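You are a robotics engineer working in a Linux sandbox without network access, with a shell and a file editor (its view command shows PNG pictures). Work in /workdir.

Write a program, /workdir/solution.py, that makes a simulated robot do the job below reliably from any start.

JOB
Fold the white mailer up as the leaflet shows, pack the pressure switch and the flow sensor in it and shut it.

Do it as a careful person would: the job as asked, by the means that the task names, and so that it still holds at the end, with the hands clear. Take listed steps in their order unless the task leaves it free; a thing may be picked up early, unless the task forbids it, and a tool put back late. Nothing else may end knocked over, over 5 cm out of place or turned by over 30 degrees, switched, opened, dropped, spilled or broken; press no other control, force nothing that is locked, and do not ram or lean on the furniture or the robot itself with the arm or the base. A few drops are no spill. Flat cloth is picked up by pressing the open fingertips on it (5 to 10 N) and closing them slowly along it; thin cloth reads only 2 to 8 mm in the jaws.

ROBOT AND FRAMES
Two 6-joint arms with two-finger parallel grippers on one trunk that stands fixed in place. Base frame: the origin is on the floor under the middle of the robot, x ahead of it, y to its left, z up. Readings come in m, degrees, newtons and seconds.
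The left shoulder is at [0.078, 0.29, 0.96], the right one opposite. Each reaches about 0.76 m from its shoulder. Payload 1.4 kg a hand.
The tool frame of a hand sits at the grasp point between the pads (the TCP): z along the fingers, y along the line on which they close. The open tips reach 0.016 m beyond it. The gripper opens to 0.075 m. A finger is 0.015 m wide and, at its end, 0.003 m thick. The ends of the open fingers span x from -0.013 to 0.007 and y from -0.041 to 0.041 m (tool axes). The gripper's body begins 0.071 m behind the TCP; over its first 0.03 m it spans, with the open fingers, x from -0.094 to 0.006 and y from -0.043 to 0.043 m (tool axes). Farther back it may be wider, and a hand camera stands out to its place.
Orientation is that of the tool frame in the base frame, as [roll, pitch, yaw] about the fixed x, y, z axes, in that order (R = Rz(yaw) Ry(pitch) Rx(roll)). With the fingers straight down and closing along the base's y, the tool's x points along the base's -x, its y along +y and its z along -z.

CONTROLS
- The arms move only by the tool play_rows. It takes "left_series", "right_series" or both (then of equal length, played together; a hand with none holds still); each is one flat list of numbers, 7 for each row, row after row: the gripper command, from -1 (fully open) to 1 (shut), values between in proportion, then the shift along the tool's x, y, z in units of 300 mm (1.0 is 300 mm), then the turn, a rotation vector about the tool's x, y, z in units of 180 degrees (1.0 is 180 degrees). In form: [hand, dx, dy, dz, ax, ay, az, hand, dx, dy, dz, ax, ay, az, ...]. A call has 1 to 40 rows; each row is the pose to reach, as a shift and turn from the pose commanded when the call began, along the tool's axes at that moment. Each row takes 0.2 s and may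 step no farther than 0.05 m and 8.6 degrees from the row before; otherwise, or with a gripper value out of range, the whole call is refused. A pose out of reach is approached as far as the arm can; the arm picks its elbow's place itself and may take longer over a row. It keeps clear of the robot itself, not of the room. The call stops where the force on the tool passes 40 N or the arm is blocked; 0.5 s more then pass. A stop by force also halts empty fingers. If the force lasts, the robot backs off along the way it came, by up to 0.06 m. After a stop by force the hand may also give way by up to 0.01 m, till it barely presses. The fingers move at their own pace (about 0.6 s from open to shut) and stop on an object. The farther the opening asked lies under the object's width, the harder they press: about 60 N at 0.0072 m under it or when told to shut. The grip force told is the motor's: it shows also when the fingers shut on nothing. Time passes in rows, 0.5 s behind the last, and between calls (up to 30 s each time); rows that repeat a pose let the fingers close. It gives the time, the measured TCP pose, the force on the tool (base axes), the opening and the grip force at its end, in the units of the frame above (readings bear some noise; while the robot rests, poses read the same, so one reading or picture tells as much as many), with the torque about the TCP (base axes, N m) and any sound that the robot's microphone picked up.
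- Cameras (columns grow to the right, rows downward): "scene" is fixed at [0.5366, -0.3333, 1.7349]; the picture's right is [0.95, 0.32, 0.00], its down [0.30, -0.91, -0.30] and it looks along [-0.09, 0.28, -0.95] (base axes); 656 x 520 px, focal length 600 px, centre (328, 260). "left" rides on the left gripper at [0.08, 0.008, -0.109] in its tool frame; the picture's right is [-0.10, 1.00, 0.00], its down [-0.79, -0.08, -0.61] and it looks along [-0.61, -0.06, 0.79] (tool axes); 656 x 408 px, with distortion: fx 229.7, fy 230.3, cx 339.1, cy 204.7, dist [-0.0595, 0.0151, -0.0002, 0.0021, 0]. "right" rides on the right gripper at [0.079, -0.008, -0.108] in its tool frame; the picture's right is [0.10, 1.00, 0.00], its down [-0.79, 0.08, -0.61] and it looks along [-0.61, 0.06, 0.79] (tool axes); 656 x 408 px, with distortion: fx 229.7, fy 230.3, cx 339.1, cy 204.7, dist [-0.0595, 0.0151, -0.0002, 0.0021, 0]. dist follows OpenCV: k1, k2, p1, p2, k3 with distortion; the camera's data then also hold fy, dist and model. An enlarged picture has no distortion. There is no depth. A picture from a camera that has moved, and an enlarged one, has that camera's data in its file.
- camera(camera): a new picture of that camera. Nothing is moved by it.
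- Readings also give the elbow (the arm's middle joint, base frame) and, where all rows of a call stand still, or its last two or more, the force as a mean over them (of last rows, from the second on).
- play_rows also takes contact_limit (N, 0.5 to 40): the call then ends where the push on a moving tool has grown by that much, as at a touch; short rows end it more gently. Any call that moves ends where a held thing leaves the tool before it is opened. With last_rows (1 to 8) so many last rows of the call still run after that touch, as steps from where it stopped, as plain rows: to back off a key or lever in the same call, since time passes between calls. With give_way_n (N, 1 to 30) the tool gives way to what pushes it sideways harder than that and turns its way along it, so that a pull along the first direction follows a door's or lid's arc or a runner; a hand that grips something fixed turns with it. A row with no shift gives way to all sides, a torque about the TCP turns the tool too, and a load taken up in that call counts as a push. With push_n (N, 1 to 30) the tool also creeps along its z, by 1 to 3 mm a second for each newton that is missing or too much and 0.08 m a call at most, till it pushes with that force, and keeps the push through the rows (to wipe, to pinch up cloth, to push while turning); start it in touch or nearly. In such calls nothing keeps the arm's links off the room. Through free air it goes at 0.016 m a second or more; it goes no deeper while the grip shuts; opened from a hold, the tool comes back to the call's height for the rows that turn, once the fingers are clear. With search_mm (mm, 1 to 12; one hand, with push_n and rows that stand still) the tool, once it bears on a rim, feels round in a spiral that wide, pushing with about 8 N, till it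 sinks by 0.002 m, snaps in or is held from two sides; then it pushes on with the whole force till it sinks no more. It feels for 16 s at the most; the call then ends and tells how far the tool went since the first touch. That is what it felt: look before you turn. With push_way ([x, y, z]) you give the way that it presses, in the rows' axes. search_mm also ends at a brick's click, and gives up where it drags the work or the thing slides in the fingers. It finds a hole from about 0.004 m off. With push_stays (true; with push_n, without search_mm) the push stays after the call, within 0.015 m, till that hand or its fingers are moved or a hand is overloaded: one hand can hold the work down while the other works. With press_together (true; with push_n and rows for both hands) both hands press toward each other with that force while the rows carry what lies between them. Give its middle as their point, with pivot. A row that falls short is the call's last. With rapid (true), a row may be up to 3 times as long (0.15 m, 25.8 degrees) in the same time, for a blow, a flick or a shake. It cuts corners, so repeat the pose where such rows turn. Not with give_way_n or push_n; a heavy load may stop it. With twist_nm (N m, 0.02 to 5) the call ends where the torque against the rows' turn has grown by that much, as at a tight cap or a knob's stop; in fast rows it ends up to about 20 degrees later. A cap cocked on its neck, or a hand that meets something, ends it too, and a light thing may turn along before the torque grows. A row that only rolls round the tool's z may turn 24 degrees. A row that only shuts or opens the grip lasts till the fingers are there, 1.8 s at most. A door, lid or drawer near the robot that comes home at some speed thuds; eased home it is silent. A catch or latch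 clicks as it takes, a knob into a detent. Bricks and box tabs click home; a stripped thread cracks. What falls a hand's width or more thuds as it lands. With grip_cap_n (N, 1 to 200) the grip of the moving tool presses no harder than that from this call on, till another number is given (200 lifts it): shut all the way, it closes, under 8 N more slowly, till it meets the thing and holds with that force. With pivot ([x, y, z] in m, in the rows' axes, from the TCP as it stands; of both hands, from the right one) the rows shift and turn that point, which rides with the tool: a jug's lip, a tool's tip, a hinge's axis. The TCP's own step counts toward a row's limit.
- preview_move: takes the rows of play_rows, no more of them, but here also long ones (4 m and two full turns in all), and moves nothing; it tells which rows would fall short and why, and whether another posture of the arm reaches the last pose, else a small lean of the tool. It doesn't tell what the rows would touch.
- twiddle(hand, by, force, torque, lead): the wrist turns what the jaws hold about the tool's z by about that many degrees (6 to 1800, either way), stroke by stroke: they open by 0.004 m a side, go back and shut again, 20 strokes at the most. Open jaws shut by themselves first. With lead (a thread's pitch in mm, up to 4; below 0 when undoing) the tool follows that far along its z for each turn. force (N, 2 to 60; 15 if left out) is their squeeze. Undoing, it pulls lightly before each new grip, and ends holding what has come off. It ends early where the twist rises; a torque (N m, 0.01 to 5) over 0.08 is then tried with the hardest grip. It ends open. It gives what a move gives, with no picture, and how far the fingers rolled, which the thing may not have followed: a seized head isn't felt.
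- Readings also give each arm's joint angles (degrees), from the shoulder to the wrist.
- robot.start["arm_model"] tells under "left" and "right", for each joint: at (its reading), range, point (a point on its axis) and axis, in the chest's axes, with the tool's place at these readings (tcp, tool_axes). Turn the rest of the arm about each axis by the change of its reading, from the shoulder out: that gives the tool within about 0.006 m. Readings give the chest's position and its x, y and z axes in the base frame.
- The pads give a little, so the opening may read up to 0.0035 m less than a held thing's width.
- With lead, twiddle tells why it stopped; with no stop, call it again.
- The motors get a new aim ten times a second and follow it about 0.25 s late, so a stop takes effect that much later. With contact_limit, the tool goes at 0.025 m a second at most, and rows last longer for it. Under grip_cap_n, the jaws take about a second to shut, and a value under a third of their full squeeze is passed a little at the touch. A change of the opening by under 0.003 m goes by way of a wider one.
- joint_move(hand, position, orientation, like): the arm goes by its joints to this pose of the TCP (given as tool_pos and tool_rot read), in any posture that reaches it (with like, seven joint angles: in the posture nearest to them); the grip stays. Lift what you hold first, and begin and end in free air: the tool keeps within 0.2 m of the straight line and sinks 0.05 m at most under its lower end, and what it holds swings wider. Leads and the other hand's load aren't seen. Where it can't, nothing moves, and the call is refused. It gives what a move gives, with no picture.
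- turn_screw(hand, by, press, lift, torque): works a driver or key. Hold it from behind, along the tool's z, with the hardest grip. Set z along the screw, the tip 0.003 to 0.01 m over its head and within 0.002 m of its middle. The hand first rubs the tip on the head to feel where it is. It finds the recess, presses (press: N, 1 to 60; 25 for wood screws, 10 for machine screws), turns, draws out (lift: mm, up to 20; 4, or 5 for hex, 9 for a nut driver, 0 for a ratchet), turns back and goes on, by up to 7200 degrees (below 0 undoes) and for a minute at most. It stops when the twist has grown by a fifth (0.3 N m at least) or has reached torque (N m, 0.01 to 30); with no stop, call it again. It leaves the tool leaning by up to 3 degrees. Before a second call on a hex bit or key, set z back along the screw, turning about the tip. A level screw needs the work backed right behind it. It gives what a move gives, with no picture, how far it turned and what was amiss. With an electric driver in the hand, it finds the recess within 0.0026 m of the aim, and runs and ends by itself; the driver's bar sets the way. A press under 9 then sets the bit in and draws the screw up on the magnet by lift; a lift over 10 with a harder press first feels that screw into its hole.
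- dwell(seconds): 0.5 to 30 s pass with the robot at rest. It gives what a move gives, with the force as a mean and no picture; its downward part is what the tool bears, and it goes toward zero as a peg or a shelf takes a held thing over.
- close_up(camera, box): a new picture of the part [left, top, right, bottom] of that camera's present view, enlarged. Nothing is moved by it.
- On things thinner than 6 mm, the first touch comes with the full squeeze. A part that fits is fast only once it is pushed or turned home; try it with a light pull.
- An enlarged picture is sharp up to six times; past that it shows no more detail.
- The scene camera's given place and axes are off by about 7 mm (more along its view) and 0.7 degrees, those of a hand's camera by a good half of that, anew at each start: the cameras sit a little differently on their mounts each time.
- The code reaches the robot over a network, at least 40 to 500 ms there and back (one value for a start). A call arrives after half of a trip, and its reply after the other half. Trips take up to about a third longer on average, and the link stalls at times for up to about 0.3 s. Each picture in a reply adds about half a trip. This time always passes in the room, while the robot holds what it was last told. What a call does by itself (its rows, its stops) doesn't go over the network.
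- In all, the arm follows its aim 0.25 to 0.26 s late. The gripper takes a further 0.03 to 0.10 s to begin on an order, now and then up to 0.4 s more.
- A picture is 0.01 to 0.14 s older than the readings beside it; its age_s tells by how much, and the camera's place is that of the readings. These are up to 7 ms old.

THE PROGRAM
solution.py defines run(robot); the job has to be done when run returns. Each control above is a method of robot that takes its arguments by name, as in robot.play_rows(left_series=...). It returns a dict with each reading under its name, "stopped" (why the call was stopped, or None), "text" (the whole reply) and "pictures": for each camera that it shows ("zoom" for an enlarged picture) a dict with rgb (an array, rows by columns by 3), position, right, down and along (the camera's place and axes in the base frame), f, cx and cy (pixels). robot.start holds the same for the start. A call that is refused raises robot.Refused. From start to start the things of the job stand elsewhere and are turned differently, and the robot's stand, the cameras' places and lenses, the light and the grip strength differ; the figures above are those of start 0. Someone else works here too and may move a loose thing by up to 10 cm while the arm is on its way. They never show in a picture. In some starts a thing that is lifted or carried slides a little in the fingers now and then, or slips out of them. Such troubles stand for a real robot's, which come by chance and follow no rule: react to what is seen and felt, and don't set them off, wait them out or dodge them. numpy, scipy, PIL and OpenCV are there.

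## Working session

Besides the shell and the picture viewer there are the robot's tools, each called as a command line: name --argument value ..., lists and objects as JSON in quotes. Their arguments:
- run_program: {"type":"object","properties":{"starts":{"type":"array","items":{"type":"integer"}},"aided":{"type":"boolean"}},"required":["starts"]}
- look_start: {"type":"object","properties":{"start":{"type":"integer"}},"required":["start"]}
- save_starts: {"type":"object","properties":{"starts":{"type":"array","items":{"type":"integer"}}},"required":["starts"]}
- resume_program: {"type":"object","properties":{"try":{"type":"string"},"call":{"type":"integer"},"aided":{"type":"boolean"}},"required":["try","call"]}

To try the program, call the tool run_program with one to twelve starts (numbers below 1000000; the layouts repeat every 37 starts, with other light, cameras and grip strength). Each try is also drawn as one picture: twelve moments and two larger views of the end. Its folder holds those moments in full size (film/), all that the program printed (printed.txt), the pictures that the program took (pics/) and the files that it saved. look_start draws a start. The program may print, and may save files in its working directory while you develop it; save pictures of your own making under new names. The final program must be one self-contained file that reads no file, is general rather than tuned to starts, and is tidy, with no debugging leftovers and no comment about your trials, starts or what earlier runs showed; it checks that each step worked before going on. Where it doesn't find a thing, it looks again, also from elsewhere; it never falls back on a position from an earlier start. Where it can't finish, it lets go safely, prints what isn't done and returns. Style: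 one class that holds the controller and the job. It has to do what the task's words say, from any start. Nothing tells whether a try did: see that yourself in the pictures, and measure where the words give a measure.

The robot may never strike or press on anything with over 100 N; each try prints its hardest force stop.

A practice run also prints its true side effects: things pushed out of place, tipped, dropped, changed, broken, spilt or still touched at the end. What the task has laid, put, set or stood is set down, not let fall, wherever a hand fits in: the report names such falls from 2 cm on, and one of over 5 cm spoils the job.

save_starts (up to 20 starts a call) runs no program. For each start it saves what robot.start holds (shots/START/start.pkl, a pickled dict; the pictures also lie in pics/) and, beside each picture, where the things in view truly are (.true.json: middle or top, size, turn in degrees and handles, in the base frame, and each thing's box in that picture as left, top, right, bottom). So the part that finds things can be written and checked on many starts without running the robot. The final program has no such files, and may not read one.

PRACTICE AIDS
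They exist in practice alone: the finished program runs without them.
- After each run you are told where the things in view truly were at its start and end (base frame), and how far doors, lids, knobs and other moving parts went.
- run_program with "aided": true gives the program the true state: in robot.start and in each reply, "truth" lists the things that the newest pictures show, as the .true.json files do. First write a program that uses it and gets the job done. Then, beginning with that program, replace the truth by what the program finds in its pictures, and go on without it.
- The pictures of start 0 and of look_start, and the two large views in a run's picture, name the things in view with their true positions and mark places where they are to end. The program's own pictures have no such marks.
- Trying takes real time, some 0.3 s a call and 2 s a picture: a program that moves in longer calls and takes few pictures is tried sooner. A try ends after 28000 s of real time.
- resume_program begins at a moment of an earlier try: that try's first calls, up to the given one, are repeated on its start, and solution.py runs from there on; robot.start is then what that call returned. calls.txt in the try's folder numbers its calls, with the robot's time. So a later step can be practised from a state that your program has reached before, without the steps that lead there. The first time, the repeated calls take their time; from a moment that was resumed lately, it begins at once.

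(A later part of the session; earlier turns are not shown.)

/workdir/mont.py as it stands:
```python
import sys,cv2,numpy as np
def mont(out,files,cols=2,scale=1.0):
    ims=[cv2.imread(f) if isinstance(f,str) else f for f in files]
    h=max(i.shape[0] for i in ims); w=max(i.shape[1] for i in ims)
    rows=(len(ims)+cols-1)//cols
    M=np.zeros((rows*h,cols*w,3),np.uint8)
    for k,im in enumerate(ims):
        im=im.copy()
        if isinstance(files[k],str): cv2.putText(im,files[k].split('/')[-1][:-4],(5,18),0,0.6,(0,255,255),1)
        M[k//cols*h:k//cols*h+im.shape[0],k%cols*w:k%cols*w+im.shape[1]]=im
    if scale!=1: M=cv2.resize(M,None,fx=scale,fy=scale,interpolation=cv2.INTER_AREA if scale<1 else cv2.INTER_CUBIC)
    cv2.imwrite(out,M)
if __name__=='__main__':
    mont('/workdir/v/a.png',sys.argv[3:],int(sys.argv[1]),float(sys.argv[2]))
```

```bash
cd /workdir && cat build.py dev/wrap.py dev/tools.py; cat t5.py
```

```text
"""build.py final | build.py LAST SNAGS [STEP run...]"""
import sys,glob,pickle,base64,zlib
src=''.join(open(f).read() for f in sorted(glob.glob('/workdir/src/*.py'))); a=sys.argv[1:]
if a[0]!='final':
    S=[]
    for r in a[3:]:
        for d in sorted(glob.glob(f'/workdir/runs/{r}' if '_' in r else f'/workdir/runs/{r}_*')):
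            M=pickle.load(open(d+'/marks.pkl','rb'))
            if int(a[2]) in M: S.append(pickle.loads(M[int(a[2])])); print(d.split('/')[-1],'call',S[-1][2]['n'],end='; ')
    src+=open('/workdir/dev/wrap.py').read()+f"LAST={a[0]}\nSNAGS={a[1]}\nSTATES={base64.b64encode(zlib.compress(pickle.dumps(S)))!r}\n"
compile(src,'solution.py','exec'); open('/workdir/solution.py','w').write(src)

# ---- development wrapper
import pickle,base64,zlib,sys,time,traceback
def run(robot):
    out=open('out.txt','w'); say=lambda *a:print(*a,file=out,flush=True)
    TRUE={'front':'front wall','back':'back wall','lid':'lid','tuck':'tuck flap'}
    for s,n in HANDS.items(): TRUE.update({('front ear',s):n+' front ear',('back ear',s):n+' back ear',('outer',s):n+' outer wall',('top',s):n+' wall top',('inner',s):n+' inner wall',('wing',s):n+' lid wing'})
    short=lambda k:k if isinstance(k,str) else {'front ear':'fe','back ear':'be','outer':'out','inner':'in'}.get(k[0],k[0])+'LR'[k[1]>0]
    D=dict(n=0,ang={},said={},W=None,box=None,items={}); marks={}; looks=[]; states=pickle.loads(zlib.decompress(base64.b64decode(STATES)))
    class Spy:
        Refused=robot.Refused; start=robot.start
        def __getattr__(s,name):
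            def call(**k):
                r=getattr(robot,name)(**k); D['n']+=1; th={t['name']:t for t in r.get('truth') or []}
                D['ang'].update({k:th['white mailer '+n]['now'] for k,n in TRUE.items() if 'white mailer '+n in th})
                if 'white mailer' in th: D['box']=th['white mailer']
                D['items'].update({k:th[k] for k in ITEMS if k in th})
                for k in r:
                    if 'reach' in k or 'heard' in k or (k=='stopped' and r[k]): say('   !',D['n'],k[:12],str(r[k])[:100])
                return r
            return call
    p=MailerPacker(Spy()); first=0
    if states:
        key=lambda r:np.r_[r['left_tool_pos'],r['right_tool_pos'],r['time_s']/100]
        first,st,D,scene=min(states,key=lambda s:norm(key(s[1]['reading'])-key(robot.start))); st.pop('reading')
        p.__dict__.update(st); p.moves={k:Move(*v) for k,v in p.moves.items()}; p.things={k:Block(*v) for k,v in p.things.items()}
        Spy.start={'pictures':{'scene':dict(scene,rgb=np.zeros((520,656,3),'u1'))}}
    def truebox():
        m=D['box']
        if m is None: return None
        B=lying(m['centre'][0]*1e3,m['centre'][1]*1e3,m['yaw'])
        if D['W'] is None: D['W']=p.frame@inv(B)
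        return D['W']@B
    def status(sides=()):
        t=''; B=truebox(); f=sys._getframe(2)
        while f.f_code.co_name in('perform','begin','look','travel','park','<listcomp>','w'): f=f.f_back
        for s in sides:
            e=carry(inv(p.frame),p.hand(s)[:3,3]); c=carry(inv(p.frame),p.moves[s].hand[:3,3]); t+=' %s(%.0f %.0f %.0f)%+.0f%+.0f%+.0f o%.1f'%('LR'[s>0],*c,*(e-c),p.opening(s))
        if B is not None:
            E=inv(p.frame)@B; k=(round(E[0,3]),round(E[1,3]),round(yaw_of(E)),round(D['box']['tilt']))
            if k!=D.get('k'): t+=' box%s'%(k,)
            D['k']=k
        for k,v in D['ang'].items():
            if abs(v-D['said'].get(k,0))>=2: t+=f' {short(k)}={v:.0f}'; D['said'][k]=v
        return f"{D['n']} {f.f_code.co_name}:"+t
    def spy(name,after):
        real=getattr(p,name)
        def w(*a,**k):
            r=real(*a,**k); after(r,*a,**k); return r
        setattr(p,name,w)
    spy('perform',lambda r,act,*a,**k:say(status(sorted({m.side for b in act if not isinstance(b,(dict,float)) for m in moves_of(b)}))))
    spy('station',lambda r,*a,**k:say('   station',r[0],'%.1f'%r[1],'from',p.place.round()))
    real=p.make_out; realfit=fit; last={}
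    def spyfit(*a):
        last['s']=realfit(*a); last['n']=last.get('n',0)+1; return last['s']
    globals()['fit']=spyfit
    def w(views,doubt,unsure):
        L=dict(n=D['n'],views=[(cv2.imencode('.png',v.rgb)[1],)+tuple(v)[2:] for v in views],before=dict(p.shape),doubt=doubt,unsure=unsure); looks.append(L); last['n']=0
        try: return real(views,doubt,unsure)
        finally:
            B=truebox(); L['after']=dict(p.shape)
            if B is not None: L['true']=dict(D['ang'],x=B[0,3],y=B[1,3],yaw=yaw_of(B))
            say(status(),'LOOK %.2f/%.0f%s'%(last['s'].agreement,last['s'].count,'*'*(last['n']>2)),*[f"{short(k)}~{p.shape.get(k,0):.0f}"+(f"({D['ang'][k]:.0f})" if k in D['ang'] else '') for k in NAMES if abs(p.shape.get(k,0)-D['ang'].get(k,L['before'].get(k,0)))>3.5])
    p.make_out=w; p.say=say; p.D=D
    steps=p.steps()
    def mark(i):
        st={k:v for k,v in p.__dict__.items() if not callable(v) and k not in('robot','D')}
        st.update(reading={k:v for k,v in p.reading.items() if k not in('pictures','truth')},moves={k:tuple(v) for k,v in p.moves.items()},things={k:tuple(v) for k,v in p.things.items()})
        marks.setdefault(i,pickle.dumps((i,st,D,{k:v for k,v in Spy.start['pictures']['scene'].items() if k!='rgb'})))
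    snags=[]
    def wrapped(i,words,step):
        def w():
            mark(i); say(f"== {i} {words} t={p.reading['time_s']:.0f} cpu={time.process_time():.0f}")
            try: step()
            except Snag as e:
                say(status(HANDS),'SNAG',e,[f.name for f in traceback.extract_tb(e.__traceback__) if f.name not in('w','require')]); snags.append(e)
                if len(snags)>SNAGS: raise SystemExit
                raise
            mark(i+1)
        return words,w
    p.steps=lambda:[wrapped(i,*s) for i,s in enumerate(steps)][first:LAST+1]
    try: p.do_job()
    except SystemExit: print('snag',snags[-1])
    except Exception: say(traceback.format_exc()); print(traceback.format_exc()[-300:])
    finally: say(f"== end t={p.reading['time_s']:.0f} cpu={time.process_time():.0f}"); pickle.dump(marks,open('marks.pkl','wb')); pickle.dump(looks,open('looks.pkl','wb'))
import glob,json,pickle,sys,time,os
for _f in sorted(glob.glob('/workdir/src/*.py')): exec(compile(open(_f).read(),_f,'exec'))
np.set_printoptions(precision=1,suppress=True,linewidth=220)
sys.path.insert(0,'/workdir')
from mont import mont
TRUE={'front':'front wall','back':'back wall','lid':'lid','tuck':'tuck flap'}
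for _s,_n in HANDS.items(): TRUE.update({('front ear',_s):_n+' front ear',('back ear',_s):_n+' back ear',('outer',_s):_n+' outer wall',('top',_s):_n+' wall top',('inner',_s):_n+' inner wall',('wing',_s):_n+' lid wing'})
def short(k): return k if isinstance(k,str) else {'front ear':'fe','back ear':'be','outer':'out','inner':'in'}.get(k[0],k[0])+'LR'[k[1]>0]
def fmt(d,p=0): return ' '.join(f'{short(k)}={v:.{p}f}' for k,v in d.items())
def load(f):
    p=json.load(open(f[:-3]+'json')); p['rgb']=cv2.imread(f)[:,:,::-1].copy(); return p
def read_pose(r,s): return pose(1e3*np.array(r[HANDS[s]+'_tool_pos'])-BENCH*Z,Rotation.from_euler('xyz',r[HANDS[s]+'_tool_rot'],degrees=True).as_matrix())@pose(TIP*Z)
def arm_balls(r,faults):
    return np.vstack([np.c_[hull(s,solve(s,true_hand(s,solve(s,read_pose(r,s)),faults[s])),r[HANDS[s]+'_opening']*1e3),BALL_RADII] for s in HANDS])
def draw(view,shape,k=1,balls=False):
    im=cv2.resize(view.rgb[:,:,::-1],None,fx=k,fy=k); e=visible_edges(view,shape); m=matches([view],shape)[0]
    for p,a in zip(e.pixel,m): cv2.circle(im,tuple((((p+.5)*k-.5)*16).astype(int)),16,(0,255,0) if a>.4 else (0,0,255),-1,16,4)
    if balls:
        for b in view.balls:
            d=b[:3]-view.pose[:3,3]; A=aim(b[:3],d,np.array([.3,.5,.7])); t=np.arange(0,360,20); P=pixels(view,carry(A,np.c_[cos(t),sin(t),0*t]*b[3]))
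            if P.min()>-5e3: cv2.polylines(im,[(P*k).astype('i4')],True,(255,200,0),1)
    return im
def world(s):
    """a packer with the true layout of start s"""
    L=pickle.load(open('/workdir/v/layouts.pkl','rb'))[s]; F,T,cam=pickle.load(open(f'/workdir/v/leaf{s}.pkl','rb'))
    if s==22: F=lying(500,380,-47)
    if s==17: T=lying(500,-70,-50)
    p=MailerPacker.__new__(MailerPacker); p.faults={k:np.zeros(15) for k in HANDS}; p.L=L
    p.things={'leaflet':Block(F@turn(X,60)@pose((0,151,-100)),(420,302,100),0),TRAY:Block(T@pose(-3*Z),(190,125,14),0)}
    for k in(SWITCH,SENSOR):
        if k.split()[1] in L: p.things[k]=Block(pose(4*Z)@lying(*L[k.split()[1]]),BLOCKS[k],0)
    p.shape=dict(zip(PLACE,L['mailer']))
    p.bench=ConvexHull(np.vstack([card_points(p.shape),carry(F,SHEET_CORNERS),carry(T,CORNERS*BLOCKS[TRAY])])[:,:2]).equations
    return p
def study(act,starts=range(37),S=None):
    S=STATIONS if S is None else S; o=[]
    for s in starts:
        G,m,c=world(s).leeway(act,S); o.append(f'{s}:{m.max():.1f}/{(m>1).sum()}@'+','.join(f'{v:.0f}' for v in G[c.argmin()]))
    print('  '.join(o),flush=True)
def why(p,act,place,lim=1.5):
    F=lying(*place); A={}; W={}
    def rec(k,v,i):
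        if v<W.get(k,(lim,))[0]: W[k]=(round(float(v),1),i)
    sh={}
    for i,b in enumerate(act):
        if isinstance(b,float): continue
        if isinstance(b,dict): sh.update(b); rec('card',p.mailer_room(F[None],sh)[0]/12,i); continue
        for m in moves_of(b):
            q=true_joints(m.side,F@m.hand,p.faults[m.side]); n='LR'[m.side>0]
            for j,v in enumerate(joint_room(q)): rec(f'{n}j{j+1}'+'-+'[int(q[j]>JOINT_RANGE[j].mean())],v/6,i)
            A[m.side]=hull(m.side,solve(m.side,F@m.hand),m.opening)
            for k,B in dict(p.things,trunk=TRUNK).items(): rec(n+k,((block_room(B,A[m.side])-BALL_RADII).min()-4)/10,i)
            rec(n+'table',(A[m.side][FINGERS:,2]-BALL_RADII[FINGERS:]).min()/5,i)
        if len(A)==2: rec('arms',(arms_room(A[-1],A[1])-4)/10,i)
    rec('bench',(p.bench_room(carry(F,PANELS["floor"].outline)).min()+25)/12,0)
    print(place,W)
exec(open('/workdir/dev/tools.py').read())
T=(14,3,4,9,17,24,25,30,33); t=time.time()
A=[{}]+PRY_DOWN[:1]+UNDER_FRONT[:2]+PRY_DOWN+PRY_UP+UNDER_FRONT[2:]+PRY_OFF+PIN_BACK+RAISE_FLOOR+LAY_FLOOR+overfolding(front_pusher,40)
study(A,T); print(time.time()-t); why(world(14),A,(390,30,-30),3); why(world(17),A,(320,160,-22)); why(world(25),A,(330,112,-18))
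```

```bash
cd /workdir && wc -c exp/* && grep -l -i "slide\|drag" exp/* && cat dry.py | head -50 && ls runs | tail -8 && cat mont.py
```

```text
10198 exp/a_geo_old.py
 3314 exp/box0.py
  788 exp/e1.py
 1532 exp/e10.py
  532 exp/e11.py
  856 exp/e12.py
 1042 exp/e13.py
 1198 exp/e14.py
  601 exp/e15.py
  320 exp/e16.py
  345 exp/e17.py
  407 exp/e18.py
  619 exp/e19.py
 1627 exp/e2.py
  865 exp/e20.py
 1098 exp/e21.py
 1098 exp/e22_lidclose.py
  870 exp/e3.py
 1627 exp/e4.py
 1585 exp/e5.py
 1133 exp/e6.py
 1406 exp/e7.py
 1014 exp/e8.py
 1712 exp/e9.py
 5404 exp/lib0.py
18471 exp/lib1.py
 2965 exp/vis0.py
62627 total
exp/e10.py
exp/e11.py
exp/e12.py
exp/e5.py
exp/lib1.py
"""kinematic dry run of solution.py: no physics"""
import sys,pickle,numpy as np,importlib.util,os
from scipy.spatial.transform import Rotation as Rot
sp=importlib.util.spec_from_file_location('s','/workdir/solution.py'); S=importlib.util.module_from_spec(sp); sp.loader.exec_module(S)
class Fake:
    def __init__(s):
        s.start=pickle.load(open(f'/workdir/shots/{sys.argv[1]}/start.pkl','rb')); s.st={k:v for k,v in s.start.items() if k!='pictures'}; s.st['stopped']=None; s.t=0
        s.K={h:S.Kin(s.start['arm_model'][h],np.array([0,0,.96])) for h in('left','right')}
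        s.cmd={h:S.pose(s.st[h+'_tool_pos'],Rot.from_euler('xyz',s.st[h+'_tool_rot'],degrees=True).as_matrix()) for h in s.K}
        if S.D['state']:
            for h in s.K:
                q=min((s.K[h].ik(S.D['state'][0][h],S.SEED[:5]+[k]) for k in(0,-90,90)),key=lambda r:r[1])[0]; s.st[h+'_joint angles']=list(np.insert(q,2,0)); s.set(h,S.D['state'][0][h])
            s.start=dict(s.st)
    def set(s,h,T):
        s.cmd[h]=T; q,e=s.K[h].ik(T,np.array(s.st[h+'_joint angles'])[[0,1,3,4,5,6]])
        s.st[h+'_joint angles']=list(np.insert(q,2,0)); s.st[h+'_tool_pos']=T[:3,3]; s.st[h+'_tool_rot']=Rot.from_matrix(T[:3,:3]).as_euler('xyz',degrees=True)
    def play_rows(s,**k):
        A=dict(s.cmd); W={}; Rw={h:np.reshape(k[h+'_series'],(-1,7)) for h in s.K if h+'_series' in k}; rows=list(Rw.values())[0]
        def w(key,v,lim,txt=''):
            if v<lim and v<W.get(key,(1e9,))[0]: W[key]=(round(v),txt)
        for i in range(len(rows)):
            for h in Rw: r=Rw[h][i]; s.set(h,A[h]@S.pose(r[1:4]*.3,Rot.from_rotvec(r[4:]*np.pi).as_matrix()))
            Q={h:np.array(s.st[h+'_joint angles'])[[0,1,3,4,5,6]] for h in s.K}; B={h:S.balls(s.K[h],Q[h]) for h in Q}; nm=B['left'][1]
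            for h in Rw:
                X=B[h][0]*1e3; d=np.hypot(np.maximum(0,X[:,0]-160),np.maximum(0,np.maximum(X[:,2]-856,785-X[:,2])))-X[:,3]; w(h[0]+'beam',d.min(),35,nm[d.argmin()])
                d=X[10:,2]-X[10:,3]-740; w(h[0]+'table',d.min(),8,nm[10+d.argmin()])
                m=np.minimum(Q[h]-s.K[h].range[:,0],s.K[h].range[:,1]-Q[h])-[0,0,15,0,0,0]; w(h[0]+'joint',m.min(),8,str(m.argmin()+1))
            X,Y=B['left'][0],B['right'][0]; d=(np.linalg.norm(X[:,None,:3]-Y[None,:,:3],axis=2)-X[:,None,3]-Y[None,:,3])*1e3; i,j=np.unravel_index(d.argmin(),d.shape); w('arms',d.min(),40,nm[i]+'-'+nm[j])
        if W: print(sys._getframe(1).f_locals['s'].n+1,sys._getframe(1).f_locals['tag'],W)
        s.t+=len(rows)*.2+.8; return dict(s.st)
    def camera(s,camera): return dict(s.st,pictures=s.start.get('pictures') or {camera:None})
    def close_up(s,**k): return dict(s.st,pictures={'zoom':None})
    def dwell(s,**k): return dict(s.st)
os.makedirs('/tmp/dry',exist_ok=True); os.chdir('/tmp/dry'); f=Fake(); S.DRY=True; S.run(f)
L=open('out.txt').read().split('\n'); k=0
for i,l in enumerate(L):
    if 'UNREACH' in l and 'UNREACH' not in L[i+1]: print(l,'->',L[i+1][:30])
print('time',round(f.t),'calls',len([l for l in L if l[:1].isdigit()]))
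056_start14
057_start14
058_start14
059_start14
060_start14
061_start14
062_start14
062_start28
import sys,cv2,numpy as np
def mont(out,files,cols=2,scale=1.0):
    ims=[cv2.imread(f) if isinstance(f,str) else f for f in files]
    h=max(i.shape[0] for i in ims); w=max(i.shape[1] for i in ims)
    rows=(len(ims)+cols-1)//cols
    M=np.zeros((rows*h,cols*w,3),np.uint8)
    for k,im in enumerate(ims):
        im=im.copy()
        if isinstance(files[k],str): cv2.putText(im,files[k].split('/')[-1][:-4],(5,18),0,0.6,(0,255,255),1)
        M[k//cols*h:k//cols*h+im.shape[0],k%cols*w:k%cols*w+im.shape[1]]=im
    if scale!=1: M=cv2.resize(M,None,fx=scale,fy=scale,interpolation=cv2.INTER_AREA if scale<1 else cv2.INTER_CUBIC)
    cv2.imwrite(out,M)
if __name__=='__main__':
    mont('/workdir/v/a.png',sys.argv[3:],int(sys.argv[1]),float(sys.argv[2]))
```

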